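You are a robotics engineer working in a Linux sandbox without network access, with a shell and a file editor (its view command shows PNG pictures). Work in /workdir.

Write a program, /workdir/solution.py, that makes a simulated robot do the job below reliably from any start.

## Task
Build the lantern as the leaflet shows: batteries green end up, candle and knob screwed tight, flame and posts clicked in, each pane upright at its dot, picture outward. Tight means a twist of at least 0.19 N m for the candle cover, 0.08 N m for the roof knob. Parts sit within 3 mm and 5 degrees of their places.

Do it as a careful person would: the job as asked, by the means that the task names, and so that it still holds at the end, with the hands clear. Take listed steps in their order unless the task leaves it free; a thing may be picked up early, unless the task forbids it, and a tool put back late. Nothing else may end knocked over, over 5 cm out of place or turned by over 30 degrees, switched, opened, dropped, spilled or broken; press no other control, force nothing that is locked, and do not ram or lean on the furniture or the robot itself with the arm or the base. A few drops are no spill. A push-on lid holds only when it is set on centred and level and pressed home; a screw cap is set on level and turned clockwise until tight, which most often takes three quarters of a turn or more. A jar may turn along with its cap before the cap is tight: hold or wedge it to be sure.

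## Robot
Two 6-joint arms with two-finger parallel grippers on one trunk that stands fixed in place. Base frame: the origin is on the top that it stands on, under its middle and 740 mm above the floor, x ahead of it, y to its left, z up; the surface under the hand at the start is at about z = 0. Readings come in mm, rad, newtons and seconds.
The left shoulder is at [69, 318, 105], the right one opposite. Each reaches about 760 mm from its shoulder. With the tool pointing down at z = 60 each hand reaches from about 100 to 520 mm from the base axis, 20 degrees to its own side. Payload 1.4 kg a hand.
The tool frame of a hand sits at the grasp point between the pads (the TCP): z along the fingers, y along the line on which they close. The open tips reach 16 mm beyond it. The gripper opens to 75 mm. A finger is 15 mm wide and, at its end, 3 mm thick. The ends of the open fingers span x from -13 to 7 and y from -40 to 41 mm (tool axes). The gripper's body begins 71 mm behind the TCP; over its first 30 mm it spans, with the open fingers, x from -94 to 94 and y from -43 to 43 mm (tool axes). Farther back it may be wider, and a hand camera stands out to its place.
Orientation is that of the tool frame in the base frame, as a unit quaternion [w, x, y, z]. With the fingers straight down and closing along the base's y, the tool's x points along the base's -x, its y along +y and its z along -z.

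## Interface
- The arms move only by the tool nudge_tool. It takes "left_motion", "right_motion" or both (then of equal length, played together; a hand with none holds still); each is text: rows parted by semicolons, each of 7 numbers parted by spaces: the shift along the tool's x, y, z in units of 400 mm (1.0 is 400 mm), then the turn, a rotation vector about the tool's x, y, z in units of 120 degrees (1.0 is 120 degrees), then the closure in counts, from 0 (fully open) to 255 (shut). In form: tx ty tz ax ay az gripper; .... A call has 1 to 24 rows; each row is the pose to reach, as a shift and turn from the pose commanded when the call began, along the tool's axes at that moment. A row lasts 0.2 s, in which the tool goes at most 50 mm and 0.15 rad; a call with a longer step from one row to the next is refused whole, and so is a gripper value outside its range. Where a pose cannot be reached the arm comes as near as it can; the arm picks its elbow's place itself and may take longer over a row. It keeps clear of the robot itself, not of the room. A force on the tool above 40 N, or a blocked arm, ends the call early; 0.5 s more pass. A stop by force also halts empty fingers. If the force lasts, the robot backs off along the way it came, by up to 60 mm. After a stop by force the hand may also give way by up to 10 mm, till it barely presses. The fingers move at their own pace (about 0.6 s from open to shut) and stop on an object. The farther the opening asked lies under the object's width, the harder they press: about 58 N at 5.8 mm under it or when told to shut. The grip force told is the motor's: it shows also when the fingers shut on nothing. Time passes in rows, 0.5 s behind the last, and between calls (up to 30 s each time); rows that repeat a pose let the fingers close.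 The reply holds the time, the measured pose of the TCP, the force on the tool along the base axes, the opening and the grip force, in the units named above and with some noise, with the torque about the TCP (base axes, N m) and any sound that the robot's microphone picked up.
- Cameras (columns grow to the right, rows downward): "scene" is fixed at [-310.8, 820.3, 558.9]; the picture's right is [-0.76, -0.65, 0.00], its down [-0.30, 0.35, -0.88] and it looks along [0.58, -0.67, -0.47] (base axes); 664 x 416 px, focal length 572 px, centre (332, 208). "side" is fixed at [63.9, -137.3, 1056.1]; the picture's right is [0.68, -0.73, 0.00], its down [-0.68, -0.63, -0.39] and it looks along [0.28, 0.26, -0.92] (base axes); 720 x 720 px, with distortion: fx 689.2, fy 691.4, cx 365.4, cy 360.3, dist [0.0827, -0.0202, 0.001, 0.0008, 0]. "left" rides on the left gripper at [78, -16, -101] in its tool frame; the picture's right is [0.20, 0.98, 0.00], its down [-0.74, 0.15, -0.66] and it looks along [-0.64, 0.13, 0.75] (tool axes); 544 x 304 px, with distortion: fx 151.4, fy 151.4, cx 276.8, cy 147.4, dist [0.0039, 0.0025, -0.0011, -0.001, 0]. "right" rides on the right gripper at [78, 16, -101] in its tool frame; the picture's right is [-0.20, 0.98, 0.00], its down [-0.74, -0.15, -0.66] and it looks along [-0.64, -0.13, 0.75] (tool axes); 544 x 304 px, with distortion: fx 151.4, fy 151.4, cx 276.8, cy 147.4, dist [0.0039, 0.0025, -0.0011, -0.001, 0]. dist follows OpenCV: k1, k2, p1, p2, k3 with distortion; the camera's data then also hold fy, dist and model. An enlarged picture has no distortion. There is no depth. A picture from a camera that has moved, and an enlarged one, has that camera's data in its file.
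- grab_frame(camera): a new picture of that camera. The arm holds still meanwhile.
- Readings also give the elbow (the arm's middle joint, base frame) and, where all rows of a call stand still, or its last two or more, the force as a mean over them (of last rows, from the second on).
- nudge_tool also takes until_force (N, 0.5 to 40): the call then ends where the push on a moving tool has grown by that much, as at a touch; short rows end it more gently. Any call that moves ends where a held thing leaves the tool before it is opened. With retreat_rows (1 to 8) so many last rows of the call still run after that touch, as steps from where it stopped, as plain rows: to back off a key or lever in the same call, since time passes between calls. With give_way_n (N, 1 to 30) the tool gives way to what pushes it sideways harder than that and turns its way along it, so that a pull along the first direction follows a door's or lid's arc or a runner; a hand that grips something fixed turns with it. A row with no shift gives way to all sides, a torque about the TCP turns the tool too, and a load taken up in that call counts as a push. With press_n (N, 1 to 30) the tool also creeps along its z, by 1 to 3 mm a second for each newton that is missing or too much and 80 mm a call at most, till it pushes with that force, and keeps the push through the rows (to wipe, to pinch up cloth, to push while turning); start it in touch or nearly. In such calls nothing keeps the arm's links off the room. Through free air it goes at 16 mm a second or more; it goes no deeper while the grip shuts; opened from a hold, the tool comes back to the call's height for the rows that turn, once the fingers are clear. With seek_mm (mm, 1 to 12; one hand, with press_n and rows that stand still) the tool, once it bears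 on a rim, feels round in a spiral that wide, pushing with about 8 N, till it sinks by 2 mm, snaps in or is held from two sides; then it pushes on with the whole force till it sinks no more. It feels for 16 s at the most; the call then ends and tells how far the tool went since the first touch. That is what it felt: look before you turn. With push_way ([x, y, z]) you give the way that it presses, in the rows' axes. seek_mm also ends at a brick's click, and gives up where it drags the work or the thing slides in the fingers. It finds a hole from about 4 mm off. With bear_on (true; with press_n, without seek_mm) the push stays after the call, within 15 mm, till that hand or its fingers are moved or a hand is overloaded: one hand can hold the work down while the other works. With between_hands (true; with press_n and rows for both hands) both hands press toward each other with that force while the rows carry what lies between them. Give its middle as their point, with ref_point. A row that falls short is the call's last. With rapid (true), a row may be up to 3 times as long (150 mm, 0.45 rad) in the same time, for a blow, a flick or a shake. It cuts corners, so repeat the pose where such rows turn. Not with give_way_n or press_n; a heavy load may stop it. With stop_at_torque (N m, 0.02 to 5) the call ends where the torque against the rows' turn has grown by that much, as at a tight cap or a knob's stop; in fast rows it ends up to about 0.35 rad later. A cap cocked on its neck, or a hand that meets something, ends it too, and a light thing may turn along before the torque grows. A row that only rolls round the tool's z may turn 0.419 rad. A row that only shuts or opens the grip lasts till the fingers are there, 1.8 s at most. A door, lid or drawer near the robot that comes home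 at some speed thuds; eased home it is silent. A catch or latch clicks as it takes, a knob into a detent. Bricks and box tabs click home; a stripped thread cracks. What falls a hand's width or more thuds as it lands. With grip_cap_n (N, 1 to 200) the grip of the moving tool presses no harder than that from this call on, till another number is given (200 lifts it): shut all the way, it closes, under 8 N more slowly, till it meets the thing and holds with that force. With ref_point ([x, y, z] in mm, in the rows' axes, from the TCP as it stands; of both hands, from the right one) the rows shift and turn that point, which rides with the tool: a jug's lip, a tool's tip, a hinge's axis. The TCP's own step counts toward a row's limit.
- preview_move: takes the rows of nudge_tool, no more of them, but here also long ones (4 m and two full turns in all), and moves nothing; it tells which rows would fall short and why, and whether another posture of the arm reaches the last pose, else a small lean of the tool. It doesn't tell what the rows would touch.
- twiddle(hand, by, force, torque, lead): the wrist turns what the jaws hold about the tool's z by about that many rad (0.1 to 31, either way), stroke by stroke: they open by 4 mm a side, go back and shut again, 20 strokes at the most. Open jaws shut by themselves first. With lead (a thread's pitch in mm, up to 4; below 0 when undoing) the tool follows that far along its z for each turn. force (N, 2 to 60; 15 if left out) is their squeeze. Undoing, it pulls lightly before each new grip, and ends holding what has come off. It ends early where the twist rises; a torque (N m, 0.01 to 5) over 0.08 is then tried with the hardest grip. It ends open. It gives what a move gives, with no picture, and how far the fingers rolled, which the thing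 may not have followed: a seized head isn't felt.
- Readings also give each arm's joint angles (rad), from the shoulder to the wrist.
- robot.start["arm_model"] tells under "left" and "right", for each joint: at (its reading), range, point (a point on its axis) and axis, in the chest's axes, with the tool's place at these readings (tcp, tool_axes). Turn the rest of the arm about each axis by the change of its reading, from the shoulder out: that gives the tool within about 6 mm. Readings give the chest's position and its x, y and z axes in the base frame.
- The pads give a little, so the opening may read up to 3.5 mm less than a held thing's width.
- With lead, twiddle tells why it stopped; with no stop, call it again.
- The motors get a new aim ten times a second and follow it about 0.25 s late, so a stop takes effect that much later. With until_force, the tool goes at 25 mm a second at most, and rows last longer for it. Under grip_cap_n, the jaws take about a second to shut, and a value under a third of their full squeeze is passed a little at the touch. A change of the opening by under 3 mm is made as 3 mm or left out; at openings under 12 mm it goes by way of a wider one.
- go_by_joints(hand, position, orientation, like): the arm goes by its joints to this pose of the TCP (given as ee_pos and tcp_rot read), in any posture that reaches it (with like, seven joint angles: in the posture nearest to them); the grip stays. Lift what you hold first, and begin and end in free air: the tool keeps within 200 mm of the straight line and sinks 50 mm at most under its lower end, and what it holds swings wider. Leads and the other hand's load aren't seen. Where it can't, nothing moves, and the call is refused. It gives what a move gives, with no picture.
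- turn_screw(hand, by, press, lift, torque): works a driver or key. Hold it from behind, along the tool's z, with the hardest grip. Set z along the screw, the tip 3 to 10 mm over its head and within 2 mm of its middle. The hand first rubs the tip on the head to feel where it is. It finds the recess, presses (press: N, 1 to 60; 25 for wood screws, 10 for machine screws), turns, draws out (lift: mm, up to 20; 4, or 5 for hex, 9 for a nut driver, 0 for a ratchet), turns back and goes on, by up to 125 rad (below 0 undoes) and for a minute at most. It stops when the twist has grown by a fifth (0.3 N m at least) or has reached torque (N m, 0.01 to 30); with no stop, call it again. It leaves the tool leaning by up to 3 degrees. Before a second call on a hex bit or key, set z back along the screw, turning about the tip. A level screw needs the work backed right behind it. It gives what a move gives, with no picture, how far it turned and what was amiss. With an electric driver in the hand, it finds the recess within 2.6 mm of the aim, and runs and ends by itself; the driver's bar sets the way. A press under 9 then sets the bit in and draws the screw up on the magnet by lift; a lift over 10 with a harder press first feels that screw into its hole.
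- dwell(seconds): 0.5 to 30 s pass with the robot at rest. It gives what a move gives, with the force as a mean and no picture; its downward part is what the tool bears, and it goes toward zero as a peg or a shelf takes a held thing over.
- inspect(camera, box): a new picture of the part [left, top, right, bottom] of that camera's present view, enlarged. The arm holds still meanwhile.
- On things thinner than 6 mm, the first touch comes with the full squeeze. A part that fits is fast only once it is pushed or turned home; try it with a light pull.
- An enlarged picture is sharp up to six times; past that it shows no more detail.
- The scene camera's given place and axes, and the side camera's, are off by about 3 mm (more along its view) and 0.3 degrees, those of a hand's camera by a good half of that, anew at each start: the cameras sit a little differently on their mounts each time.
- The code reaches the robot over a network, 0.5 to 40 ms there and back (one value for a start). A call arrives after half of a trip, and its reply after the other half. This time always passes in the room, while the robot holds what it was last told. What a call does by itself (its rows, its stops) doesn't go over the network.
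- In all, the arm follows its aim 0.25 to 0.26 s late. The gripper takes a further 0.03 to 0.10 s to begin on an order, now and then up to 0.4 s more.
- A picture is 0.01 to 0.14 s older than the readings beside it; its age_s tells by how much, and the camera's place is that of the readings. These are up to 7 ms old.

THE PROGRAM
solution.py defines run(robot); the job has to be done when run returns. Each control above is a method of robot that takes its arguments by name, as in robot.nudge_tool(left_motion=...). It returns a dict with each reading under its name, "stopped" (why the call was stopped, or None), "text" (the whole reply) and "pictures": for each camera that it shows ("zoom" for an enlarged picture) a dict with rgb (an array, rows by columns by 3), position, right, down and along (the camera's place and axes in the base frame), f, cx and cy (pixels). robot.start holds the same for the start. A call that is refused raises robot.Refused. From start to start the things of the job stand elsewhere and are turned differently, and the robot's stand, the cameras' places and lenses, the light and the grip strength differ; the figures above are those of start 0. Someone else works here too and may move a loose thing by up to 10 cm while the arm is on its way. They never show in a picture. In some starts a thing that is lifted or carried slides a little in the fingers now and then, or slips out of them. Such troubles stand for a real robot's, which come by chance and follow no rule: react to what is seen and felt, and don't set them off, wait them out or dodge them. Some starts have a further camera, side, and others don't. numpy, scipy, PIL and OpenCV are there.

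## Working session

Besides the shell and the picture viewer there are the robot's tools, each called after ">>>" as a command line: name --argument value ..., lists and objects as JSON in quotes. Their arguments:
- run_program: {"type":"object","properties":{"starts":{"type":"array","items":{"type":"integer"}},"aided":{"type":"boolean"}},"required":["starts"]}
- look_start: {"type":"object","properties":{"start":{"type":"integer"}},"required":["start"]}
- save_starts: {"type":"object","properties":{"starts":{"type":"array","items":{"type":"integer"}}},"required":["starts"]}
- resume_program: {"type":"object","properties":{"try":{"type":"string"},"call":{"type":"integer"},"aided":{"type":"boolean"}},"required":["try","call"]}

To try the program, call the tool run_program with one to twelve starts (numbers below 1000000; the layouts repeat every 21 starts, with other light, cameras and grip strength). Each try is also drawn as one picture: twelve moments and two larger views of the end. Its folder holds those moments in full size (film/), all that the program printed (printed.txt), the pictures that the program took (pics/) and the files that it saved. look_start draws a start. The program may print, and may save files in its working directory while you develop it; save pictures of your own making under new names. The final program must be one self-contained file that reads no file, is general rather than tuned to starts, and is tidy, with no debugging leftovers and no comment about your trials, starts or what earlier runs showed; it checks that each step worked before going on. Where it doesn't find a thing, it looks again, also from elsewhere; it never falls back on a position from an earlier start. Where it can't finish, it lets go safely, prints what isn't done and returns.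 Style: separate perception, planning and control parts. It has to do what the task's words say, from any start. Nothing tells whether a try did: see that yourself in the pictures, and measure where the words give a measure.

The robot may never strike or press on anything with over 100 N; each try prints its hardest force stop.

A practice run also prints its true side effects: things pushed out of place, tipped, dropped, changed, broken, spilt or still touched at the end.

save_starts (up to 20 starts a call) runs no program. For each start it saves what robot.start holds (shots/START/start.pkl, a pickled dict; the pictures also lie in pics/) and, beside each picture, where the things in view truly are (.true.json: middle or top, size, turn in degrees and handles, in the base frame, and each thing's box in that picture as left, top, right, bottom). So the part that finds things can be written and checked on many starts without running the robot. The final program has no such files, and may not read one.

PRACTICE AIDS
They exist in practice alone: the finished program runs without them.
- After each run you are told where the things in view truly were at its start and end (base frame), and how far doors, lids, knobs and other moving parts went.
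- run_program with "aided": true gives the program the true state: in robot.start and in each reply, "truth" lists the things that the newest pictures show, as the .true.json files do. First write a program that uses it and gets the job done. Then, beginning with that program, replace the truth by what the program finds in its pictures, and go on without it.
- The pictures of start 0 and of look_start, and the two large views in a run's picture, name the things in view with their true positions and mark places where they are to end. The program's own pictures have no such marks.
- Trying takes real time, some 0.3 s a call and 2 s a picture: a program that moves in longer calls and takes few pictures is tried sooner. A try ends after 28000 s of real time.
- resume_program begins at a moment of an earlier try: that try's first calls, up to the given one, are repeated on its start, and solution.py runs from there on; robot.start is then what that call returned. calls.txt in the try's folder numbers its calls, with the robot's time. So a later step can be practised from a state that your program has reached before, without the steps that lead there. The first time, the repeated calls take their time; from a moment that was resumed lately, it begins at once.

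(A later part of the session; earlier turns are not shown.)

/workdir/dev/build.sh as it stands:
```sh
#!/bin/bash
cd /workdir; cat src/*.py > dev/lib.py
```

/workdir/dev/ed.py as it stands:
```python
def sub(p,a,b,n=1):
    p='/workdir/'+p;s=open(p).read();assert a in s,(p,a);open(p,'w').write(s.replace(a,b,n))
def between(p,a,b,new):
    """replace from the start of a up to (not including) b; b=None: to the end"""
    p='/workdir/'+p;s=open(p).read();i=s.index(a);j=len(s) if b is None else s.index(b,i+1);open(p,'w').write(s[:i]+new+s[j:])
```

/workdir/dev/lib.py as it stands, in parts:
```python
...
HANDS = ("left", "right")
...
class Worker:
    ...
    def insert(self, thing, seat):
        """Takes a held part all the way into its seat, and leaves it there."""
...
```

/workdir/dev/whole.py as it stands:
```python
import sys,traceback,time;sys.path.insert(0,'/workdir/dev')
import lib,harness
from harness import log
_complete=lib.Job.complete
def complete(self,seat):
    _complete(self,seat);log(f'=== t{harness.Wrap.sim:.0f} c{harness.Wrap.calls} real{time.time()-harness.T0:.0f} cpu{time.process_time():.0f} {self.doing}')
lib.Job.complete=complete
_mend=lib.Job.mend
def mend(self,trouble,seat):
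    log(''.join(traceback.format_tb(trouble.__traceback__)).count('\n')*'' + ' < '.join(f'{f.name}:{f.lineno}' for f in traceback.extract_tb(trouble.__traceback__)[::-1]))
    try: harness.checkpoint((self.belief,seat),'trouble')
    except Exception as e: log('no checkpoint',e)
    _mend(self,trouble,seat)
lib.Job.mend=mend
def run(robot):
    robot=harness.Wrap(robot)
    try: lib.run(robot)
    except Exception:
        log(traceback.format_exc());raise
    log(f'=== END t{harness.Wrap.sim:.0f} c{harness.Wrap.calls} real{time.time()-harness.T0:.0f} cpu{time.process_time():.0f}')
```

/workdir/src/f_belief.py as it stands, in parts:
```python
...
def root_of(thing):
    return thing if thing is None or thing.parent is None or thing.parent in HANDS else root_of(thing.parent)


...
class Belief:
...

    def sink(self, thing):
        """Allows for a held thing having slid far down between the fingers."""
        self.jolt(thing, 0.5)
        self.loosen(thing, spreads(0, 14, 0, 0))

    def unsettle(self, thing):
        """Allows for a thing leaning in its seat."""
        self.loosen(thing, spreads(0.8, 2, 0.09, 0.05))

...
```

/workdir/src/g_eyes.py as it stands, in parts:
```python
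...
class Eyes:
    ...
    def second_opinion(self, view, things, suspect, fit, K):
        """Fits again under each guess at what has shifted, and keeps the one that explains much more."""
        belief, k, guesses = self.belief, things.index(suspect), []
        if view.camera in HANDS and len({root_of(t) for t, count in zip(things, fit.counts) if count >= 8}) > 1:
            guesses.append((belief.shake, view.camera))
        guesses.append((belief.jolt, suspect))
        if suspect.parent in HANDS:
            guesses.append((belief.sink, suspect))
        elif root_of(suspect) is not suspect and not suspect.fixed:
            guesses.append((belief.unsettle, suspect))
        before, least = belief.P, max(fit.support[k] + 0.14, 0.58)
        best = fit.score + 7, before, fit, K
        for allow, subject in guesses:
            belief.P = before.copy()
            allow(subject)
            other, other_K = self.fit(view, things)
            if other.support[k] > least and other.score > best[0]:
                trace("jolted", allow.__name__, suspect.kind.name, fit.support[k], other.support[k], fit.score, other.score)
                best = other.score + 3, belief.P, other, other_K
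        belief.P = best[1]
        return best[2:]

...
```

View /workdir/view/m.png

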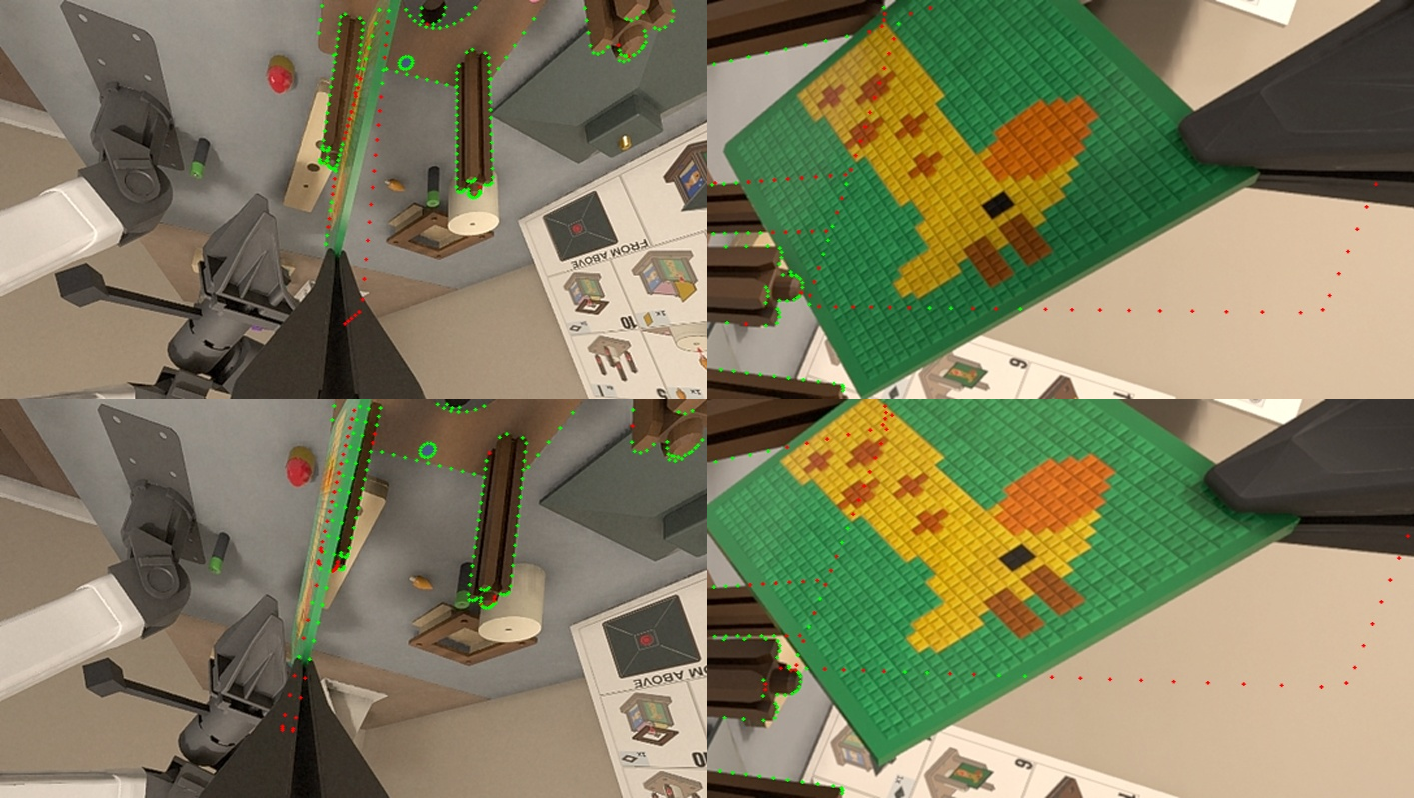

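```bash
cd /workdir && grep -n "jolted sink" -B3 -A6 runs/044_*/log.txt | cut -c1-190 | head -60
```

```text
runs/044_start162/log.txt-227-  c134 t91.3 nudge_tool right rows17  pos [239.6, -252.0, 143.4] F [-0.7, -0.3, 1.7] M [-0.04, 0.03, 0.0] w 75.0 0.0  
runs/044_start162/log.txt-228-  v0135_013 right f542 post:0.81 base:0.94 n [36, 141] chi 21.6
runs/044_start162/log.txt-229-  c136 t92.3 nudge_tool left rows2  pos [260.5, -99.7, 134.9] F [1.1, -2.7, 1.2] M [0.05, 0.02, 0.03] w 15.2 52.7  
runs/044_start162/log.txt:230:     jolted sink post 0.5510204081632653 0.74 144.63339743685066 158.66907303765058
runs/044_start162/log.txt-231-  v0137_014 left f266 post:0.74 base:0.99 n [49, 119] chi 1.3
runs/044_start162/log.txt-232-  v0138_015 right f454 post:0.69 base:0.95 n [39, 153] chi 0.9
runs/044_start162/log.txt-233-     aim [3.55 6.44]
runs/044_start162/log.txt-234-  c139 t94.1 nudge_tool left rows4  pos [263.9, -97.9, 131.5] F [0.5, -0.8, 0.2] M [0.04, 0.0, 0.03] w 15.2 53.3  
runs/044_start162/log.txt-235-  v0140_016 left f262 post:0.68 base:0.98 n [50, 122] chi 0.4
runs/044_start162/log.txt-236-  v0141_017 right f454 post:0.67 base:0.93 n [39, 154] chi 0.6
--
runs/044_start163/log.txt-205-     aim [4.13 9.19]
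runs/044_start163/log.txt-206-  c144 t104.8 nudge_tool left rows5  pos [282.5, 128.3, 146.3] F [1.3, 0.2, 10.5] M [-0.03, 0.1, 0.02] w 14.7 54.9  
runs/044_start163/log.txt-207-  v0145_018 left f271 post:0.41 base:0.95 n [66, 223] chi 1.2
runs/044_start163/log.txt:208:     jolted sink post 0.6904761904761905 0.9574468085106383 194.03132382066568 207.8293543499694
runs/044_start163/log.txt-209-  v0146_019 right f415 post:0.96 base:0.87 n [42, 197] chi 0.7
runs/044_start163/log.txt-210-     aim [ 2.79 -1.26]
runs/044_start163/log.txt-211-  c147 t106.6 nudge_tool left rows4  pos [282.1, 128.6, 146.5] F [-0.5, 0.9, 4.0] M [-0.09, 0.01, 0.01] w 14.7 55.4  
runs/044_start163/log.txt-212-  v0148_020 left f289 post:0.98 base:0.95 n [60, 218] chi 2.0
runs/044_start163/log.txt-213-  v0149_021 right f439 post:0.87 base:0.88 n [47, 187] chi 0.2
runs/044_start163/log.txt-214-     aim [ 4.38 -0.79]
```

```bash
cd /workdir && sed -n 215,275p runs/044_start162/log.txt | cut -c1-170
```

```text
  c123 t78.1 nudge_tool left rows1  pos [467.8, 201.7, 140.3] F [1.4, -0.4, -0.1] M [0.0, 0.04, -0.01] w 34.1 0.0  
  v0124_008 left f311 post:0.92 n [60] chi 0.3
  c125 t79.1 nudge_tool left rows2  pos [468.3, 200.9, 117.6] F [2.7, -0.4, 1.0] M [-0.02, 0.04, 0.04] w 34.1 0.1  
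  v0126_009 left f288 post:0.97 n [62] chi 0.7
  c127 t80.3 nudge_tool left rows3  pos [467.9, 199.9, 110.7] F [0.3, -1.0, 2.1] M [-0.05, 0.07, -0.03] w 34.1 0.0  
  v0128_010 left f286 post:0.97 n [61] chi 0.6
     miss [-1.2 -1.2 -1.9]
  c129 t81.2 nudge_tool left rows1  pos [468.0, 199.4, 110.2] F [-1.6, 1.7, -0.2] M [0.01, -0.01, -0.04] w 15.2 52.8  
  c130 t82.8 nudge_tool left rows5  pos [469.4, 200.1, 148.7] F [-5.4, 1.8, -3.7] M [-0.01, -0.09, -0.03] w 15.2 52.8  
  v0131_011 left f284 post:0.73 n [51] chi 0.4
  c132 t87.0 nudge_tool left rows18  pos [260.3, -100.8, 151.0] F [0.1, -0.2, 0.9] M [0.02, 0.07, 0.05] w 15.2 53.7  
  v0133_012 left f258 post:0.65 base:1.00 n [51, 111] chi 1.6
  c134 t91.3 nudge_tool right rows17  pos [239.6, -252.0, 143.4] F [-0.7, -0.3, 1.7] M [-0.04, 0.03, 0.0] w 75.0 0.0  
  v0135_013 right f542 post:0.81 base:0.94 n [36, 141] chi 21.6
  c136 t92.3 nudge_tool left rows2  pos [260.5, -99.7, 134.9] F [1.1, -2.7, 1.2] M [0.05, 0.02, 0.03] w 15.2 52.7  
     jolted sink post 0.5510204081632653 0.74 144.63339743685066 158.66907303765058
  v0137_014 left f266 post:0.74 base:0.99 n [49, 119] chi 1.3
  v0138_015 right f454 post:0.69 base:0.95 n [39, 153] chi 0.9
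     aim [3.55 6.44]
  c139 t94.1 nudge_tool left rows4  pos [263.9, -97.9, 131.5] F [0.5, -0.8, 0.2] M [0.04, 0.0, 0.03] w 15.2 53.3  
  v0140_016 left f262 post:0.68 base:0.98 n [50, 122] chi 0.4
  v0141_017 right f454 post:0.67 base:0.93 n [39, 154] chi 0.6
     aim [1.33 3.31]
  c142 t95.3 nudge_tool left rows1  pos [262.5, -98.5, 131.4] F [0.9, -0.6, 0.2] M [0.04, 0.03, -0.02] w 15.2 53.2  
  v0143_018 left f262 post:0.62 base:0.98 n [50, 122] chi 0.5
  v0144_019 right f454 post:0.67 base:0.92 n [39, 153] chi 0.2
     aim [1.29 3.32]
  c145 t96.4 nudge_tool left rows1  pos [261.6, -98.3, 132.0] F [-1.0, 0.7, -1.3] M [-0.03, 0.0, 0.0] w 15.2 52.8  
  v0146_020 left f261 post:0.69 base:0.98 n [48, 123] chi 1.7
  v0147_021 right f452 post:0.67 base:0.92 n [39, 154] chi 0.4
     aim [1.54 3.61]
  c148 t98.9 nudge_tool left rows7  pos [261.1, -99.7, 123.7] F [1.5, -0.2, 1.5] M [-0.02, -0.03, 0.01] w 15.2 53.0  
  v0149_022 left f248 post:0.68 base:0.99 n [44, 126] chi 1.2
  v0150_023 right f427 post:0.74 base:0.91 n [31, 150] chi 0.1
     down 0 [ 0.66 -4.23]
  c151 t100.3 nudge_tool left rows3  pos [261.8, -98.4, 121.9] F [3.4, -3.1, 6.1] M [0.21, 0.0, 0.02] w 15.2 53.2  
  c152 t102.6 nudge_tool left rows9  pos [262.5, -95.5, 119.6] F [-0.1, 0.1, 12.4] M [-0.07, -0.13, -0.01] w 15.2 53.2  
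  c153 t104.0 nudge_tool left rows4  pos [262.0, -97.0, 121.7] F [-3.4, 4.2, -0.7] M [-0.03, 0.01, 0.05] w 15.2 53.2  
  v0154_024 left f252 post:0.70 base:0.98 n [43, 125] chi 0.3
  v0155_025 right f465 post:0.72 base:0.91 n [32, 150] chi 0.7
     push 12 [0.92 6.74] False 1
  c156 t107.6 nudge_tool left rows14  pos [262.2, -93.5, 115.1] F [1.0, -1.5, 18.9] M [-0.1, -0.18, -0.06] w 15.2 52.9  heard: snap
  c157 t109.3 nudge_tool left rows6  pos [261.4, -98.8, 120.1] F [-2.9, 3.8, -2.4] M [-0.08, 0.09, -0.02] w 15.2 53.1  
  v0158_026 left f250 post:0.79 base:0.97 n [42, 125] chi 1.3
  v0159_027 right f427 post:0.83 base:0.89 n [30, 150] chi 0.6
     push 20 [0.66 5.09] True 1
  c160 t113.6 nudge_tool left rows18  pos [262.0, -92.2, 109.2] F [0.2, -0.6, 24.1] M [-0.36, -0.34, 0.01] w 15.2 52.8  
  c161 t115.7 nudge_tool left rows8  pos [262.7, -98.0, 119.7] F [-2.4, 2.4, 0.7] M [-0.08, 0.05, 0.08] w 15.2 53.4  
  v0162_028 left f248 post:0.73 base:0.96 n [44, 126] chi 0.5
  v0163_029 right f433 post:0.80 base:0.91 n [30, 150] chi 1.3
     push 27 [0.35 5.01] True 0
  c164 t120.6 nudge_tool left rows21  pos [263.3, -90.7, 108.0] F [1.2, -0.9, 29.4] M [-0.51, -0.37, 0.0] w 15.2 52.5  
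  c165 t122.9 nudge_tool left rows9  pos [263.4, -97.4, 119.5] F [-2.7, 1.9, 2.1] M [0.11, 0.21, 0.07] w 15.2 53.1  
  v0166_030 left f248 post:0.69 base:0.98 n [45, 122] chi 0.9
  v0167_031 right f433 post:0.77 base:0.90 n [30, 151] chi 0.4
     push 33 [0.54 4.15] True 0
  c168 t124.1 nudge_tool left rows2  pos [262.8, -98.1, 120.1] F [0.8, -0.3, 1.3] M [-0.01, 0.06, 0.03] w 15.2 52.4  
  c169 t125.0 nudge_tool left rows1  pos [263.0, -98.1, 118.1] F [0.0, -0.4, -0.6] M [0.01, 0.01, 0.01] w 25.3 0.0  
  c170 t126.8 nudge_tool left rows6  pos [263.4, -97.3, 162.2] F [-2.2, 3.1, -2.8] M [-0.05, 0.0, -0.01] w 25.3 0.0  
  v0171_032 left f329 post:0.92 base:1.00 n [61, 66] chi 3.2
  v0172_033 right f438 post:0.93 base:0.92 n [57, 144] chi 0.5
```

```bash
cd /workdir && python - <<'E'
import sys; sys.path.insert(0,'dev')
from ed import *
between('src/f_belief.py','    def sink(self, thing):','    def unsettle(self, thing):','')
sub('src/g_eyes.py','''        if suspect.parent in HANDS:
            guesses.append((belief.sink, suspect))
        elif root_of(suspect) is not suspect and not suspect.fixed:
''','''        if root_of(suspect) is not suspect and not suspect.fixed:
''')
E
dev/build.sh; python dev/final.py; cp dev/whole.py solution.py; cp -r src /workdir/dev/src_ctx13; python -c "print([(s,s%21) for s in (171,174,177,178,179,183,184,185,186,187,188,189)])"
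```

```text
unused global _ 191
unused global _ 192
3095 lines; longest 140 ; over 140: 0
[(171, 3), (174, 6), (177, 9), (178, 10), (179, 11), (183, 15), (184, 16), (185, 17), (186, 18), (187, 19), (188, 20), (189, 0)]
```

>>> run_program --starts '[171,174,177,178,179,183,184,185,186,187,188,189]'

```text
start 171: the program ran to its end; ended at 606 s after 536 calls; force stops 0; side effects: none; picture: runs/045_start171/film.png
truly, at the start (base frame, mm): lantern base middle [276.0, 205.0, 19.0], turned 172.0 degrees; battery middle [125.0, -58.0, 25.0], turned 1.0 degrees; battery middle [201.0, 82.0, 25.0], turned 163.0 degrees; battery middle [175.0, -62.0, 25.0], turned -125.0 degrees; giraffe pane middle [257.0, 365.0, 60.0], turned -70.0 degrees; fish pane middle [296.0, 506.0, 60.0], turned -70.0 degrees; flower pane middle [221.0, 479.0, 60.0], turned -70.0 degrees; butterfly pane middle [337.0, 393.0, 60.0], turned -70.0 degrees; top frame middle [462.0, -121.0, 22.0], turned -109.0 degrees; lantern roof middle [479.0, 105.0, 35.0], turned -90.0 degrees; candle cover middle [358.0, 52.0, 31.0], turned -64.0 degrees; flame tip middle [415.0, 260.0, 6.0], turned -89.0 degrees; lantern post middle [502.0, 535.0, 71.0], turned -108.0 degrees; lantern post middle [486.0, 486.0, 71.0], turned -108.0 degrees; lantern post middle [470.0, 436.0, 71.0], turned -108.0 degrees; lantern post middle [454.0, 387.0, 71.0], turned -108.0 degrees
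truly, at the end (base frame, mm): lantern base middle [279.0, 206.0, 19.0], turned 160.0 degrees; battery middle [295.0, 200.0, 49.0], turned 41.0 degrees; battery middle [279.0, 206.0, 49.0], turned -172.0 degrees; battery middle [263.0, 211.0, 49.0], turned -69.0 degrees; giraffe pane middle [257.0, 365.0, 60.0], turned -70.0 degrees; fish pane middle [296.0, 506.0, 60.0], turned -70.0 degrees; flower pane middle [221.0, 479.0, 60.0], turned -70.0 degrees; butterfly pane middle [337.0, 393.0, 60.0], turned -70.0 degrees; top frame middle [462.0, -121.0, 22.0], turned -109.0 degrees; lantern roof middle [479.0, 105.0, 35.0], turned -90.0 degrees; candle cover middle [279.0, 206.0, 55.0], turned 126.0 degrees; flame tip middle [279.0, 206.0, 96.0], turned -155.0 degrees; lantern post middle [502.0, 535.0, 71.0], turned -108.0 degrees; lantern post middle [354.0, -49.0, 64.0], turned -140.0 degrees; lantern post middle [217.0, 177.0, 77.0], turned -110.0 degrees; lantern post middle [250.0, 267.0, 77.0], turned -111.0 degrees
Not done: post 3 and the steps after it (no free way for the right arm).

start 174: the program ran to its end; ended at 1138 s after 1184 calls; force stops 0; side effects: none; picture: runs/045_start174/film.png
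truly, at the start (base frame, mm): lantern base middle [316.0, 129.0, 19.0], turned -119.0 degrees; battery middle [488.0, 60.0, 25.0], turned 119.0 degrees; battery middle [184.0, 237.0, 25.0], turned 97.0 degrees; battery middle [431.0, -5.0, 25.0], turned -165.0 degrees; giraffe pane middle [303.0, 338.0, 60.0], turned -96.0 degrees; fish pane middle [399.0, 448.0, 60.0], turned -96.0 degrees; flower pane middle [320.0, 457.0, 60.0], turned -96.0 degrees; butterfly pane middle [381.0, 330.0, 59.0], turned -96.0 degrees; top frame middle [443.0, -167.0, 22.0], turned -105.0 degrees; lantern roof middle [496.0, 177.0, 35.0], turned 0.0 degrees; candle cover middle [293.0, -247.0, 31.0], turned -27.0 degrees; flame tip middle [164.0, 69.0, 6.0], turned 146.0 degrees; lantern post middle [471.0, 457.0, 71.0], turned -87.0 degrees; lantern post middle [474.0, 405.0, 71.0], turned -87.0 degrees; lantern post middle [476.0, 353.0, 71.0], turned -87.0 degrees; lantern post middle [479.0, 302.0, 71.0], turned -87.0 degrees
truly, at the end (base frame, mm): lantern base middle [317.0, 162.0, 19.0], turned -167.0 degrees; battery middle [317.0, 162.0, 49.0], turned 72.0 degrees; battery middle [333.0, 166.0, 49.0], turned 94.0 degrees; battery middle [301.0, 158.0, 49.0], turned 178.0 degrees; giraffe pane middle [305.0, 208.0, 79.0], turned -166.0 degrees; fish pane middle [270.0, 150.0, 79.0], turned -76.0 degrees; flower pane middle [328.0, 115.0, 79.0], turned 14.0 degrees; butterfly pane middle [363.0, 173.0, 79.0], turned 103.0 degrees; top frame middle [317.0, 162.0, 138.0], turned -77.0 degrees; lantern roof middle [317.0, 162.0, 170.0], turned 12.0 degrees; candle cover middle [317.0, 162.0, 55.0], turned 152.0 degrees; flame tip middle [317.0, 162.0, 96.0], turned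 -150.0 degrees; lantern post middle [352.0, 220.0, 77.0], turned -166.0 degrees; lantern post middle [374.0, 126.0, 77.0], turned -167.0 degrees; lantern post middle [281.0, 104.0, 77.0], turned -167.0 degrees; lantern post middle [259.0, 197.0, 77.0], turned -167.0 degrees
The lantern is built.

start 177: the program ran to its end; ended at 2639 s after 3362 calls; force stops 0; side effects: none; picture: runs/045_start177/film.png
truly, at the start (base frame, mm): lantern base middle [195.0, -146.0, 19.0], turned 7.0 degrees; battery middle [333.0, -114.0, 25.0], turned -149.0 degrees; battery middle [321.0, -477.0, 25.0], turned 139.0 degrees; battery middle [328.0, -260.0, 25.0], turned -171.0 degrees; giraffe pane middle [275.0, 43.0, 60.0], turned -93.0 degrees; fish pane middle [366.0, 158.0, 60.0], turned -93.0 degrees; flower pane middle [286.0, 162.0, 60.0], turned -93.0 degrees; butterfly pane middle [359.0, 38.0, 60.0], turned -93.0 degrees; top frame middle [480.0, -454.0, 22.0], turned -81.0 degrees; lantern roof middle [449.0, -252.0, 35.0], turned -102.0 degrees; candle cover middle [252.0, -571.0, 31.0], turned 47.0 degrees; flame tip middle [361.0, -541.0, 6.0], turned -10.0 degrees; lantern post middle [520.0, 148.0, 71.0], turned -96.0 degrees; lantern post middle [514.0, 96.0, 71.0], turned -96.0 degrees; lantern post middle [509.0, 45.0, 71.0], turned -96.0 degrees; lantern post middle [503.0, -7.0, 71.0], turned -96.0 degrees
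truly, at the end (base frame, mm): lantern base middle [222.0, -123.0, 19.0], turned -68.0 degrees; battery middle [215.0, -108.0, 49.0], turned 98.0 degrees; battery middle [227.0, -138.0, 49.0], turned 119.0 degrees; giraffe pane middle [177.0, -141.0, 79.0], turned -68.0 degrees; fish pane middle [240.0, -168.0, 79.0], turned 22.0 degrees; flower pane middle [266.0, -105.0, 79.0], turned 112.0 degrees; butterfly pane middle [204.0, -78.0, 79.0], turned -158.0 degrees; top frame middle [222.0, -123.0, 138.0], turned -69.0 degrees; lantern roof middle [222.0, -123.0, 170.0], turned -70.0 degrees; candle cover middle [222.0, -123.0, 55.0], turned -102.0 degrees; flame tip middle [222.0, -123.0, 96.0], turned 162.0 degrees; lantern post middle [195.0, -186.0, 77.0], turned 111.0 degrees; lantern post middle [159.0, -97.0, 77.0], turned 112.0 degrees; lantern post middle [284.0, -150.0, 77.0], turned -158.0 degrees; lantern post middle [248.0, -61.0, 77.0], turned -69.0 degrees; roof knob middle [222.0, -123.0, 208.0], turned -74.0 degrees
The lantern is built.

start 178: the program ran to its end; ended at 1058 s after 1119 calls; force stops 0; side effects: none; picture: runs/045_start178/film.png
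truly, at the start (base frame, mm): lantern base middle [186.0, -12.0, 19.0], turned -103.0 degrees; battery middle [149.0, -326.0, 25.0], turned 96.0 degrees; battery middle [496.0, -132.0, 25.0], turned -93.0 degrees; battery middle [441.0, -140.0, 25.0], turned 171.0 degrees; giraffe pane middle [230.0, 178.0, 60.0], turned -96.0 degrees; fish pane middle [326.0, 288.0, 60.0], turned -96.0 degrees; flower pane middle [247.0, 297.0, 60.0], turned -96.0 degrees; butterfly pane middle [314.0, 169.0, 60.0], turned -96.0 degrees; top frame middle [377.0, -309.0, 22.0], turned -79.0 degrees; lantern roof middle [407.0, -5.0, 35.0], turned 54.0 degrees; candle cover middle [342.0, -156.0, 31.0], turned -54.0 degrees; flame tip middle [511.0, -199.0, 6.0], turned -173.0 degrees; lantern post middle [460.0, 292.0, 71.0], turned -102.0 degrees; lantern post middle [450.0, 241.0, 71.0], turned -102.0 degrees; lantern post middle [439.0, 190.0, 71.0], turned -102.0 degrees; lantern post middle [428.0, 139.0, 71.0], turned -102.0 degrees
truly, at the end (base frame, mm): lantern base middle [173.0, -5.0, 19.0], turned -58.0 degrees; battery middle [165.0, 9.0, 49.0], turned -98.0 degrees; battery middle [182.0, -18.0, 49.0], turned -30.0 degrees; battery middle [173.0, -5.0, 49.0], turned -112.0 degrees; giraffe pane middle [132.0, -30.0, 79.0], turned -58.0 degrees; fish pane middle [198.0, -46.0, 79.0], turned 32.0 degrees; flower pane middle [213.0, 21.0, 79.0], turned 122.0 degrees; butterfly pane middle [147.0, 36.0, 79.0], turned -149.0 degrees; top frame middle [173.0, -5.0, 138.0], turned -59.0 degrees; lantern roof middle [173.0, -5.0, 170.0], turned 30.0 degrees; candle cover middle [173.0, -5.0, 55.0], turned -156.0 degrees; flame tip middle [173.0, -5.0, 96.0], turned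 168.0 degrees; lantern post middle [107.0, 11.0, 77.0], turned -58.0 degrees; lantern post middle [157.0, -71.0, 77.0], turned -149.0 degrees; lantern post middle [239.0, -20.0, 77.0], turned -58.0 degrees; lantern post middle [189.0, 61.0, 77.0], turned -59.0 degrees
The lantern is built.

start 179: the program ran to its end; ended at 1224 s after 1437 calls; force stops 0; side effects: none; picture: runs/045_start179/film.png
truly, at the start (base frame, mm): lantern base middle [327.0, 105.0, 19.0], turned 88.0 degrees; battery middle [222.0, 204.0, 25.0], turned 179.0 degrees; battery middle [196.0, -79.0, 25.0], turned -158.0 degrees; battery middle [305.0, -149.0, 25.0], turned -101.0 degrees; giraffe pane middle [269.0, 354.0, 60.0], turned -71.0 degrees; fish pane middle [311.0, 495.0, 60.0], turned -71.0 degrees; flower pane middle [235.0, 469.0, 60.0], turned -71.0 degrees; butterfly pane middle [349.0, 381.0, 60.0], turned -71.0 degrees; top frame middle [430.0, -183.0, 22.0], turned -88.0 degrees; lantern roof middle [479.0, 55.0, 35.0], turned -90.0 degrees; candle cover middle [351.0, -50.0, 31.0], turned -98.0 degrees; flame tip middle [385.0, 223.0, 6.0], turned -53.0 degrees; lantern post middle [473.0, 371.0, 71.0], turned -86.0 degrees; lantern post middle [476.0, 320.0, 71.0], turned -86.0 degrees; lantern post middle [479.0, 268.0, 71.0], turned -86.0 degrees; lantern post middle [483.0, 216.0, 71.0], turned -86.0 degrees
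truly, at the end (base frame, mm): lantern base middle [299.0, 145.0, 19.0], turned 10.0 degrees; battery middle [282.0, 141.0, 49.0], turned 58.0 degrees; battery middle [299.0, 145.0, 49.0], turned 169.0 degrees; battery middle [315.0, 147.0, 49.0], turned 166.0 degrees; giraffe pane middle [307.0, 97.0, 79.0], turned 10.0 degrees; fish pane middle [346.0, 153.0, 79.0], turned 101.0 degrees; flower pane middle [290.0, 192.0, 79.0], turned -170.0 degrees; butterfly pane middle [251.0, 136.0, 79.0], turned -80.0 degrees; top frame middle [299.0, 145.0, 138.0], turned -80.0 degrees; lantern roof middle [299.0, 145.0, 170.0], turned -171.0 degrees; candle cover middle [299.0, 145.0, 55.0], turned 18.0 degrees; flame tip middle [299.0, 145.0, 97.0], turned -129.0 degrees; lantern post middle [338.0, 200.0, 77.0], turned -172.0 degrees; lantern post middle [355.0, 106.0, 77.0], turned -170.0 degrees; lantern post middle [243.0, 183.0, 77.0], turned -169.0 degrees; lantern post middle [260.0, 89.0, 77.0], turned -170.0 degrees
The lantern is built.

start 183: the program ran to its end; ended at 1054 s after 1127 calls; force stops 0; side effects: none; picture: runs/045_start183/film.png
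truly, at the start (base frame, mm): lantern base middle [292.0, -66.0, 19.0], turned -82.0 degrees; battery middle [186.0, -44.0, 25.0], turned 56.0 degrees; battery middle [128.0, -321.0, 25.0], turned 118.0 degrees; battery middle [406.0, -243.0, 25.0], turned -41.0 degrees; giraffe pane middle [188.0, 114.0, 60.0], turned -88.0 degrees; fish pane middle [267.0, 237.0, 60.0], turned -88.0 degrees; flower pane middle [187.0, 234.0, 60.0], turned -88.0 degrees; butterfly pane middle [272.0, 117.0, 60.0], turned -88.0 degrees; top frame middle [495.0, -358.0, 22.0], turned -96.0 degrees; lantern roof middle [471.0, -85.0, 35.0], turned -5.0 degrees; candle cover middle [464.0, -242.0, 31.0], turned -94.0 degrees; flame tip middle [376.0, -285.0, 6.0], turned 170.0 degrees; lantern post middle [471.0, 195.0, 71.0], turned -103.0 degrees; lantern post middle [460.0, 144.0, 71.0], turned -103.0 degrees; lantern post middle [449.0, 94.0, 71.0], turned -103.0 degrees; lantern post middle [437.0, 43.0, 71.0], turned -103.0 degrees
truly, at the end (base frame, mm): lantern base middle [291.0, -53.0, 19.0], turned 4.0 degrees; battery middle [291.0, -53.0, 49.0], turned 121.0 degrees; battery middle [308.0, -52.0, 49.0], turned 169.0 degrees; battery middle [274.0, -54.0, 49.0], turned 143.0 degrees; giraffe pane middle [295.0, -101.0, 79.0], turned 5.0 degrees; fish pane middle [339.0, -49.0, 79.0], turned 95.0 degrees; flower pane middle [287.0, -5.0, 79.0], turned -176.0 degrees; butterfly pane middle [243.0, -57.0, 79.0], turned -86.0 degrees; top frame middle [291.0, -53.0, 138.0], turned -86.0 degrees; lantern roof middle [291.0, -53.0, 170.0], turned -87.0 degrees; candle cover middle [291.0, -53.0, 55.0], turned -150.0 degrees; flame tip middle [291.0, -53.0, 96.0], turned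 -70.0 degrees; lantern post middle [342.0, -97.0, 77.0], turned -85.0 degrees; lantern post middle [239.0, -9.0, 77.0], turned 4.0 degrees; lantern post middle [247.0, -105.0, 77.0], turned 4.0 degrees; lantern post middle [335.0, -2.0, 77.0], turned -86.0 degrees
The lantern is built.

start 184: the program ran to its end; ended at 1156 s after 1221 calls; force stops 0; side effects: none; picture: runs/045_start184/film.png
truly, at the start (base frame, mm): lantern base middle [322.0, 164.0, 19.0], turned -93.0 degrees; battery middle [179.0, 200.0, 25.0], turned 152.0 degrees; battery middle [127.0, 3.0, 25.0], turned -159.0 degrees; battery middle [200.0, 92.0, 25.0], turned 157.0 degrees; giraffe pane middle [233.0, 397.0, 60.0], turned -110.0 degrees; fish pane middle [353.0, 482.0, 60.0], turned -110.0 degrees; flower pane middle [278.0, 509.0, 60.0], turned -110.0 degrees; butterfly pane middle [313.0, 369.0, 60.0], turned -110.0 degrees; top frame middle [472.0, -82.0, 22.0], turned -96.0 degrees; lantern roof middle [479.0, 105.0, 35.0], turned -90.0 degrees; candle cover middle [340.0, 44.0, 31.0], turned -95.0 degrees; flame tip middle [359.0, -41.0, 6.0], turned 90.0 degrees; lantern post middle [508.0, 551.0, 71.0], turned -98.0 degrees; lantern post middle [501.0, 499.0, 71.0], turned -98.0 degrees; lantern post middle [493.0, 448.0, 71.0], turned -98.0 degrees; lantern post middle [486.0, 396.0, 71.0], turned -98.0 degrees
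truly, at the end (base frame, mm): lantern base middle [295.0, 200.0, 19.0], turned -110.0 degrees; battery middle [289.0, 185.0, 49.0], turned 86.0 degrees; battery middle [295.0, 201.0, 49.0], turned -137.0 degrees; battery middle [301.0, 216.0, 49.0], turned 106.0 degrees; giraffe pane middle [250.0, 216.0, 79.0], turned -110.0 degrees; fish pane middle [279.0, 155.0, 79.0], turned -20.0 degrees; flower pane middle [340.0, 184.0, 79.0], turned 71.0 degrees; butterfly pane middle [311.0, 245.0, 79.0], turned 161.0 degrees; top frame middle [295.0, 200.0, 138.0], turned -20.0 degrees; lantern roof middle [295.0, 200.0, 170.0], turned -111.0 degrees; candle cover middle [295.0, 200.0, 55.0], turned 78.0 degrees; flame tip middle [295.0, 200.0, 97.0], turned 124.0 degrees; lantern post middle [266.0, 262.0, 77.0], turned -20.0 degrees; lantern post middle [356.0, 230.0, 77.0], turned -111.0 degrees; lantern post middle [324.0, 139.0, 77.0], turned -109.0 degrees; lantern post middle [234.0, 171.0, 77.0], turned -109.0 degrees
The lantern is built.

start 185: the program ran to its end; ended at 1144 s after 1220 calls; force stops 0; side effects: none; picture: runs/045_start185/film.png
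truly, at the start (base frame, mm): lantern base middle [307.0, -181.0, 19.0], turned 178.0 degrees; battery middle [466.0, -164.0, 25.0], turned -97.0 degrees; battery middle [470.0, -94.0, 25.0], turned 32.0 degrees; battery middle [287.0, -67.0, 25.0], turned -88.0 degrees; giraffe pane middle [242.0, 15.0, 60.0], turned -66.0 degrees; fish pane middle [270.0, 159.0, 60.0], turned -66.0 degrees; flower pane middle [197.0, 127.0, 60.0], turned -66.0 degrees; butterfly pane middle [319.0, 50.0, 60.0], turned -66.0 degrees; top frame middle [474.0, -472.0, 22.0], turned -110.0 degrees; lantern roof middle [473.0, -270.0, 35.0], turned -80.0 degrees; candle cover middle [187.0, -542.0, 31.0], turned 32.0 degrees; flame tip middle [253.0, -580.0, 6.0], turned -130.0 degrees; lantern post middle [466.0, 217.0, 71.0], turned -111.0 degrees; lantern post middle [448.0, 168.0, 71.0], turned -111.0 degrees; lantern post middle [430.0, 119.0, 71.0], turned -111.0 degrees; lantern post middle [411.0, 71.0, 71.0], turned -111.0 degrees
truly, at the end (base frame, mm): lantern base middle [286.0, -157.0, 19.0], turned -42.0 degrees; battery middle [285.0, -158.0, 49.0], turned 58.0 degrees; battery middle [298.0, -168.0, 49.0], turned 158.0 degrees; battery middle [273.0, -147.0, 49.0], turned 51.0 degrees; giraffe pane middle [254.0, -194.0, 79.0], turned -41.0 degrees; fish pane middle [321.0, -189.0, 79.0], turned 48.0 degrees; flower pane middle [318.0, -121.0, 79.0], turned 138.0 degrees; butterfly pane middle [250.0, -125.0, 79.0], turned -132.0 degrees; top frame middle [286.0, -157.0, 138.0], turned -42.0 degrees; lantern roof middle [286.0, -157.0, 170.0], turned -43.0 degrees; candle cover middle [286.0, -157.0, 55.0], turned 81.0 degrees; lantern post middle [218.0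, -162.0, 77.0], turned 48.0 degrees; lantern post middle [353.0, -153.0, 77.0], turned -42.0 degrees; lantern post middle [281.0, -90.0, 77.0], turned -41.0 degrees; lantern post middle [290.0, -225.0, 77.0], turned 49.0 degrees; roof knob middle [286.0, -157.0, 208.0], turned -59.0 degrees
The lantern is built.

start 186: the program ran to its end; ended at 1087 s after 1153 calls; force stops 0; side effects: none; picture: runs/045_start186/film.png
truly, at the start (base frame, mm): lantern base middle [187.0, 144.0, 19.0], turned 7.0 degrees; battery middle [363.0, 238.0, 25.0], turned 73.0 degrees; battery middle [239.0, 30.0, 25.0], turned 128.0 degrees; battery middle [287.0, -265.0, 25.0], turned 109.0 degrees; giraffe pane middle [294.0, 325.0, 60.0], turned -67.0 degrees; fish pane middle [324.0, 468.0, 60.0], turned -67.0 degrees; flower pane middle [251.0, 437.0, 60.0], turned -67.0 degrees; butterfly pane middle [371.0, 358.0, 60.0], turned -67.0 degrees; top frame middle [453.0, -170.0, 22.0], turned -93.0 degrees; lantern roof middle [479.0, 55.0, 35.0], turned -90.0 degrees; candle cover middle [364.0, -32.0, 31.0], turned 170.0 degrees; flame tip middle [315.0, 95.0, 6.0], turned 178.0 degrees; lantern post middle [500.0, 457.0, 71.0], turned -90.0 degrees; lantern post middle [500.0, 405.0, 71.0], turned -90.0 degrees; lantern post middle [501.0, 353.0, 71.0], turned -90.0 degrees; lantern post middle [501.0, 301.0, 71.0], turned -90.0 degrees
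truly, at the end (base frame, mm): lantern base middle [231.0, 114.0, 19.0], turned -4.0 degrees; battery middle [231.0, 114.0, 49.0], turned 24.0 degrees; battery middle [214.0, 116.0, 49.0], turned 169.0 degrees; battery middle [248.0, 113.0, 49.0], turned 90.0 degrees; giraffe pane middle [227.0, 66.0, 79.0], turned -4.0 degrees; fish pane middle [279.0, 110.0, 79.0], turned 86.0 degrees; flower pane middle [234.0, 162.0, 79.0], turned 176.0 degrees; butterfly pane middle [183.0, 117.0, 79.0], turned -94.0 degrees; top frame middle [231.0, 114.0, 138.0], turned -95.0 degrees; lantern roof middle [231.0, 114.0, 170.0], turned 174.0 degrees; candle cover middle [231.0, 114.0, 55.0], turned -1.0 degrees; flame tip middle [231.0, 114.0, 96.0], turned 177.0 degrees; lantern post middle [179.0, 70.0, 77.0], turned 177.0 degrees; lantern post middle [186.0, 165.0, 77.0], turned -94.0 degrees; lantern post middle [282.0, 159.0, 77.0], turned -96.0 degrees; lantern post middle [275.0, 63.0, 77.0], turned -94.0 degrees
The lantern is built.

start 187: the program ran to its end; ended at 1091 s after 1161 calls; force stops 0; side effects: none; picture: runs/045_start187/film.png
truly, at the start (base frame, mm): lantern base middle [198.0, 24.0, 19.0], turned -100.0 degrees; battery middle [523.0, -340.0, 25.0], turned 94.0 degrees; battery middle [182.0, 167.0, 25.0], turned -68.0 degrees; battery middle [363.0, 19.0, 25.0], turned 108.0 degrees; giraffe pane middle [236.0, 223.0, 60.0], turned -90.0 degrees; fish pane middle [320.0, 343.0, 60.0], turned -90.0 degrees; flower pane middle [240.0, 343.0, 60.0], turned -90.0 degrees; butterfly pane middle [320.0, 223.0, 60.0], turned -90.0 degrees; top frame middle [450.0, -241.0, 22.0], turned -88.0 degrees; lantern roof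 middle [467.0, -63.0, 35.0], turned -84.0 degrees; candle cover middle [349.0, -120.0, 31.0], turned -90.0 degrees; flame tip middle [270.0, -221.0, 22.0], turned 101.0 degrees; lantern post middle [441.0, 366.0, 71.0], turned -72.0 degrees; lantern post middle [457.0, 316.0, 71.0], turned -72.0 degrees; lantern post middle [473.0, 267.0, 71.0], turned -72.0 degrees; lantern post middle [489.0, 217.0, 71.0], turned -72.0 degrees
truly, at the end (base frame, mm): lantern base middle [177.0, 34.0, 19.0], turned -24.0 degrees; battery middle [162.0, 41.0, 49.0], turned -92.0 degrees; battery middle [192.0, 27.0, 49.0], turned 31.0 degrees; battery middle [177.0, 34.0, 49.0], turned -169.0 degrees; giraffe pane middle [157.0, -10.0, 79.0], turned -24.0 degrees; fish pane middle [221.0, 14.0, 79.0], turned 66.0 degrees; flower pane middle [196.0, 78.0, 79.0], turned 156.0 degrees; butterfly pane middle [133.0, 53.0, 79.0], turned -114.0 degrees; top frame middle [177.0, 34.0, 138.0], turned -24.0 degrees; lantern roof middle [177.0, 34.0, 170.0], turned -25.0 degrees; candle cover middle [177.0, 34.0, 55.0], turned -156.0 degrees; lantern post middle [201.0, -30.0, 77.0], turned -114.0 degrees; lantern post middle [240.0, 58.0, 77.0], turned -23.0 degrees; lantern post middle [152.0, 97.0, 77.0], turned -25.0 degrees; lantern post middle [113.0, 9.0, 77.0], turned -24.0 degrees; roof knob middle [177.0, 34.0, 208.0], turned -103.0 degrees
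The lantern is built.

start 188: the simulator could not run this start; take another

start 189: the program ran to its end; ended at 1082 s after 1121 calls; force stops 0; side effects: none; picture: runs/045_start189/film.png
truly, at the start (base frame, mm): lantern base middle [221.0, 150.0, 19.0], turned -102.0 degrees; battery middle [282.0, -222.0, 25.0], turned -90.0 degrees; battery middle [339.0, 188.0, 25.0], turned -105.0 degrees; battery middle [167.0, 41.0, 25.0], turned -52.0 degrees; giraffe pane middle [173.0, 376.0, 60.0], turned -118.0 degrees; fish pane middle [304.0, 443.0, 60.0], turned -118.0 degrees; flower pane middle [234.0, 480.0, 60.0], turned -118.0 degrees; butterfly pane middle [248.0, 337.0, 60.0], turned -118.0 degrees; top frame middle [469.0, -102.0, 22.0], turned -74.0 degrees; lantern roof middle [475.0, 148.0, 35.0], turned -83.0 degrees; candle cover middle [103.0, -57.0, 31.0], turned -174.0 degrees; flame tip middle [330.0, -76.0, 6.0], turned 18.0 degrees; lantern post middle [463.0, 445.0, 71.0], turned -114.0 degrees; lantern post middle [443.0, 397.0, 71.0], turned -114.0 degrees; lantern post middle [422.0, 350.0, 71.0], turned -114.0 degrees; lantern post middle [401.0, 302.0, 71.0], turned -114.0 degrees
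truly, at the end (base frame, mm): lantern base middle [278.0, 153.0, 19.0], turned -129.0 degrees; battery middle [277.0, 153.0, 49.0], turned -158.0 degrees; battery middle [288.0, 166.0, 49.0], turned -78.0 degrees; giraffe pane middle [240.0, 183.0, 79.0], turned -129.0 degrees; fish pane middle [247.0, 115.0, 79.0], turned -39.0 degrees; flower pane middle [315.0, 122.0, 79.0], turned 51.0 degrees; butterfly pane middle [308.0, 189.0, 79.0], turned 141.0 degrees; top frame middle [278.0, 153.0, 138.0], turned -40.0 degrees; lantern roof middle [278.0, 153.0, 170.0], turned -41.0 degrees; candle cover middle [278.0, 153.0, 55.0], turned 13.0 degrees; flame tip middle [278.0, 153.0, 97.0], turned 174.0 degrees; lantern post middle [271.0, 220.0, 77.0], turned -41.0 degrees; lantern post middle [345.0, 160.0, 77.0], turned -131.0 degrees; lantern post middle [284.0, 85.0, 77.0], turned -129.0 degrees; lantern post middle [210.0, 146.0, 77.0], turned -130.0 degrees; roof knob middle [278.0, 153.0, 208.0], turned 75.0 degrees
The lantern is built.
```

```bash
cd /workdir && dev/ls 045_start171 1200 | tail -22
```

```text
 plan middle battery [('pick', 0.1)] ['left' '12'] miss [0.2 0.1 -0.4] jolted jolt battery 0.66 0.88 185.79 193.78 aim [0.32 5.7] down 0 [0.21 -5.1] push 3 [0.28 -0.26] 0 DONE middle battery [0.1 -0.38]=== t132 c175 middle battery
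 plan second battery [('pick', 0.3)] ['left' '0'] miss [-0.1 -0.2 -0.3] aim [0.5 5.41] down 0 [0.32 -4.08] push 3 [0.6 -0.39] 0 DONE second battery [0.41 -0.48]=== t172 c209 second battery
 plan third battery [('pick', 0.5)] ['left' '42'] miss [0.5 -0.2 0.6] aim [1.25 4.72] aim [1.01 3.31] aim [0.2 2.02] down 0 [0.38 -3.21] push 3 [0.69 -0.01] 0 DONE third battery [0.42 -0.45]=== t215 c249 third battery
 plan candle cover [('pick', 0.1)] ['left' '10'] miss [0.2 0.2 0.5] aim [0.32 5.46] down 0 [0.37 -4.04] aim [0.23 5.89] down 0 [0.26 -4.95] screw [2. 2. 0.08 3.94] screw [2.7 2.65 0.1 2.83] screw [1.3 1.29 0.08 2.17] screw [0.8 0.78 0.08 1.74] screw [0.5 0.49 0.04 1.57] screw [0.5 0.49 0.09 1.32] screw [0.5 0.48 0.08 1.04] screw [0.5 0.49 0.13 0.91] screw [0.5 0.47 0.24 0.65] screw [0.2 0.17 0.38 0.48] screw [0.2 0.13 0.49 0.48] screw [0.2 0. 0.56 0.61] DONE candle cover [0.11 0.55]=== t315 c339 candle cover
 plan flame [('pick', 5.5), ('slide', 5.7), ('shift_over', 10.2)] ['left' '80'] miss [0. -1. -0.9] aim [1.52 5.02] aim [1.85 1.99] aim [0.14 1.46] down 0 [0.25 -0.37] down 4 [0.38 -1.31] push 12 [0.53 3.62] 0 push 20 [0.53 0.41] True 1 DONE flame [0.04 0.54]=== t389 c386 flame
 plan post 1 [('pick', 0.5)] ['left' '12'] miss [-0.3 -0.8 -0.7] aim [0.39 6.1] down 0 [0.15 -5.1] push 12 [0.32 1.41] 0 push 20 [0.26 0.05] True 0 DONE post 1 [0.27 -0.01]=== t440 c423 post 1
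 plan post 2 [('pick', 0.1)] ['left' '22'] miss [-0.6 -0. -0.5] aim [1.27 4.6] aim [1.13 3.14] aim [0.53 1.93] down 0 [0.19 -4.75] push 12 [0.11 1.79] 0 push 20 [0.53 0.46] True 0 DONE post 2 [0.22 0.27]=== t491 c467 post 2
 plan post 3 [('pick', 0.2)] ['left' '32'] miss [-0.8 -0.6 -0.7] TROUBLE post 3 Trouble('no free way for the right arm')go:2276 < watch:2384 < approach:2556 < insert:2634 < advance:3023 < complete:2972=== CP 482 t514 trouble
 TROUBLE post 3 Trouble('no free way for the right arm')go:2276 < watch:2384 < approach:2556 < insert:2634 < advance:3023 < complete:2972=== CP 485 t520 trouble
 plan post 3 [('straighten', 0.0), ('slide', 0.6), ('insert', 25.0)] TROUBLE post 3 Trouble('no free way for the right arm')go:2276 < watch:2384 < approach:2556 < insert:2634 < advance:3023 < complete:2972=== CP 499 t541 trouble
 TROUBLE post 3 Trouble('no free way for the right arm')go:2276 < watch:2384 < approach:2556 < insert:2634 < advance:3023 < complete:2972=== CP 502 t548 trouble
 plan post 3 [('slide', 0.6), ('straighten', 0.0), ('insert', 25.0)] TROUBLE post 3 Trouble('no free way for the right arm')go:2276 < watch:2384 < approach:2556 < insert:2634 < advance:3023 < complete:2972=== CP 505 t554 trouble
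 TROUBLE post 3 Trouble('no free way for the right arm')go:2276 < watch:2384 < approach:2556 < insert:2634 < advance:3023 < complete:2972=== CP 508 t561 trouble
 plan post 3 [('straighten', 0.0), ('slide', 0.6), ('insert', 25.0)] TROUBLE post 3 Trouble('no free way for the right arm')go:2276 < watch:2384 < approach:2556 < insert:2634 < advance:3023 < complete:2972=== CP 522 t581 trouble
 TROUBLE post 3 Trouble('no free way for the right arm')=== END t606 c536
```

```bash
cd /workdir && grep "^===" runs/045_start177/log.txt; grep -c . runs/045_start177/log.txt; grep TROUBLE runs/045_*/log.txt | cut -c1-200
```

```text
=== t105 c154 real217 cpu36 middle battery
=== t137 c189 real253 cpu39 second battery
=== t166 c224 real284 cpu41 third battery
=== t1557 c2268 real2199 cpu96 candle cover
=== t1645 c2337 real2303 cpu115 flame
=== t1680 c2375 real2359 cpu116 post 1
=== CP 2376 t1684 real2361 cpu116 trouble
=== t1722 c2417 real2407 cpu118 post 2
=== t1763 c2461 real2466 cpu120 post 3
=== t1803 c2503 real2522 cpu122 post 4
=== t1863 c2560 real2603 cpu129 giraffe pane
=== CP 2608 t1916 real2681 cpu138 trouble
=== CP 2744 t2026 real2900 cpu166 trouble
=== CP 2858 t2113 real3103 cpu193 trouble
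=== t2146 c2898 real3166 cpu198 fish pane
=== t2210 c2960 real3256 cpu203 flower pane
=== t2266 c3016 real3338 cpu209 butterfly pane
=== t2297 c3048 real3377 cpu212 top frame
=== t2330 c3083 real3423 cpu215 roof
=== t2633 c3359 real4187 cpu226 knob
=== END t2639 c3362 real4190 cpu226
3861
runs/045_start171/log.txt:     TROUBLE post 3 Trouble('no free way for the right arm')
runs/045_start171/log.txt:     TROUBLE post 3 Trouble('no free way for the right arm')
runs/045_start171/log.txt:     TROUBLE post 3 Trouble('no free way for the right arm')
runs/045_start171/log.txt:     TROUBLE post 3 Trouble('no free way for the right arm')
runs/045_start171/log.txt:     TROUBLE post 3 Trouble('no free way for the right arm')
runs/045_start171/log.txt:     TROUBLE post 3 Trouble('no free way for the right arm')
runs/045_start171/log.txt:     TROUBLE post 3 Trouble('no free way for the right arm')
runs/045_start171/log.txt:     TROUBLE post 3 Trouble('no free way for the right arm')
runs/045_start174/log.txt:     TROUBLE roof Dropped('lost sight of the roof')
runs/045_start177/log.txt:     TROUBLE post 2 Trouble('the right arm was stopped on its way: out of reach')
runs/045_start177/log.txt:     TROUBLE fish pane Trouble('the fish pane cannot be brought over its seat')
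runs/045_start177/log.txt:     TROUBLE fish pane Trouble('the fish pane does not go in')
runs/045_start177/log.txt:     TROUBLE fish pane Trouble('the fish pane does not go in')
runs/045_start179/log.txt:     TROUBLE flame Lost('lost sight of the flame')
runs/045_start184/log.txt:     TROUBLE flame Lost('lost sight of the flame')
runs/045_start184/log.txt:     TROUBLE top frame Trouble('the fingers do not come down round the top frame')
runs/045_start189/log.txt:     TROUBLE second battery Trouble('the left arm was stopped on its way: out of reach')
```

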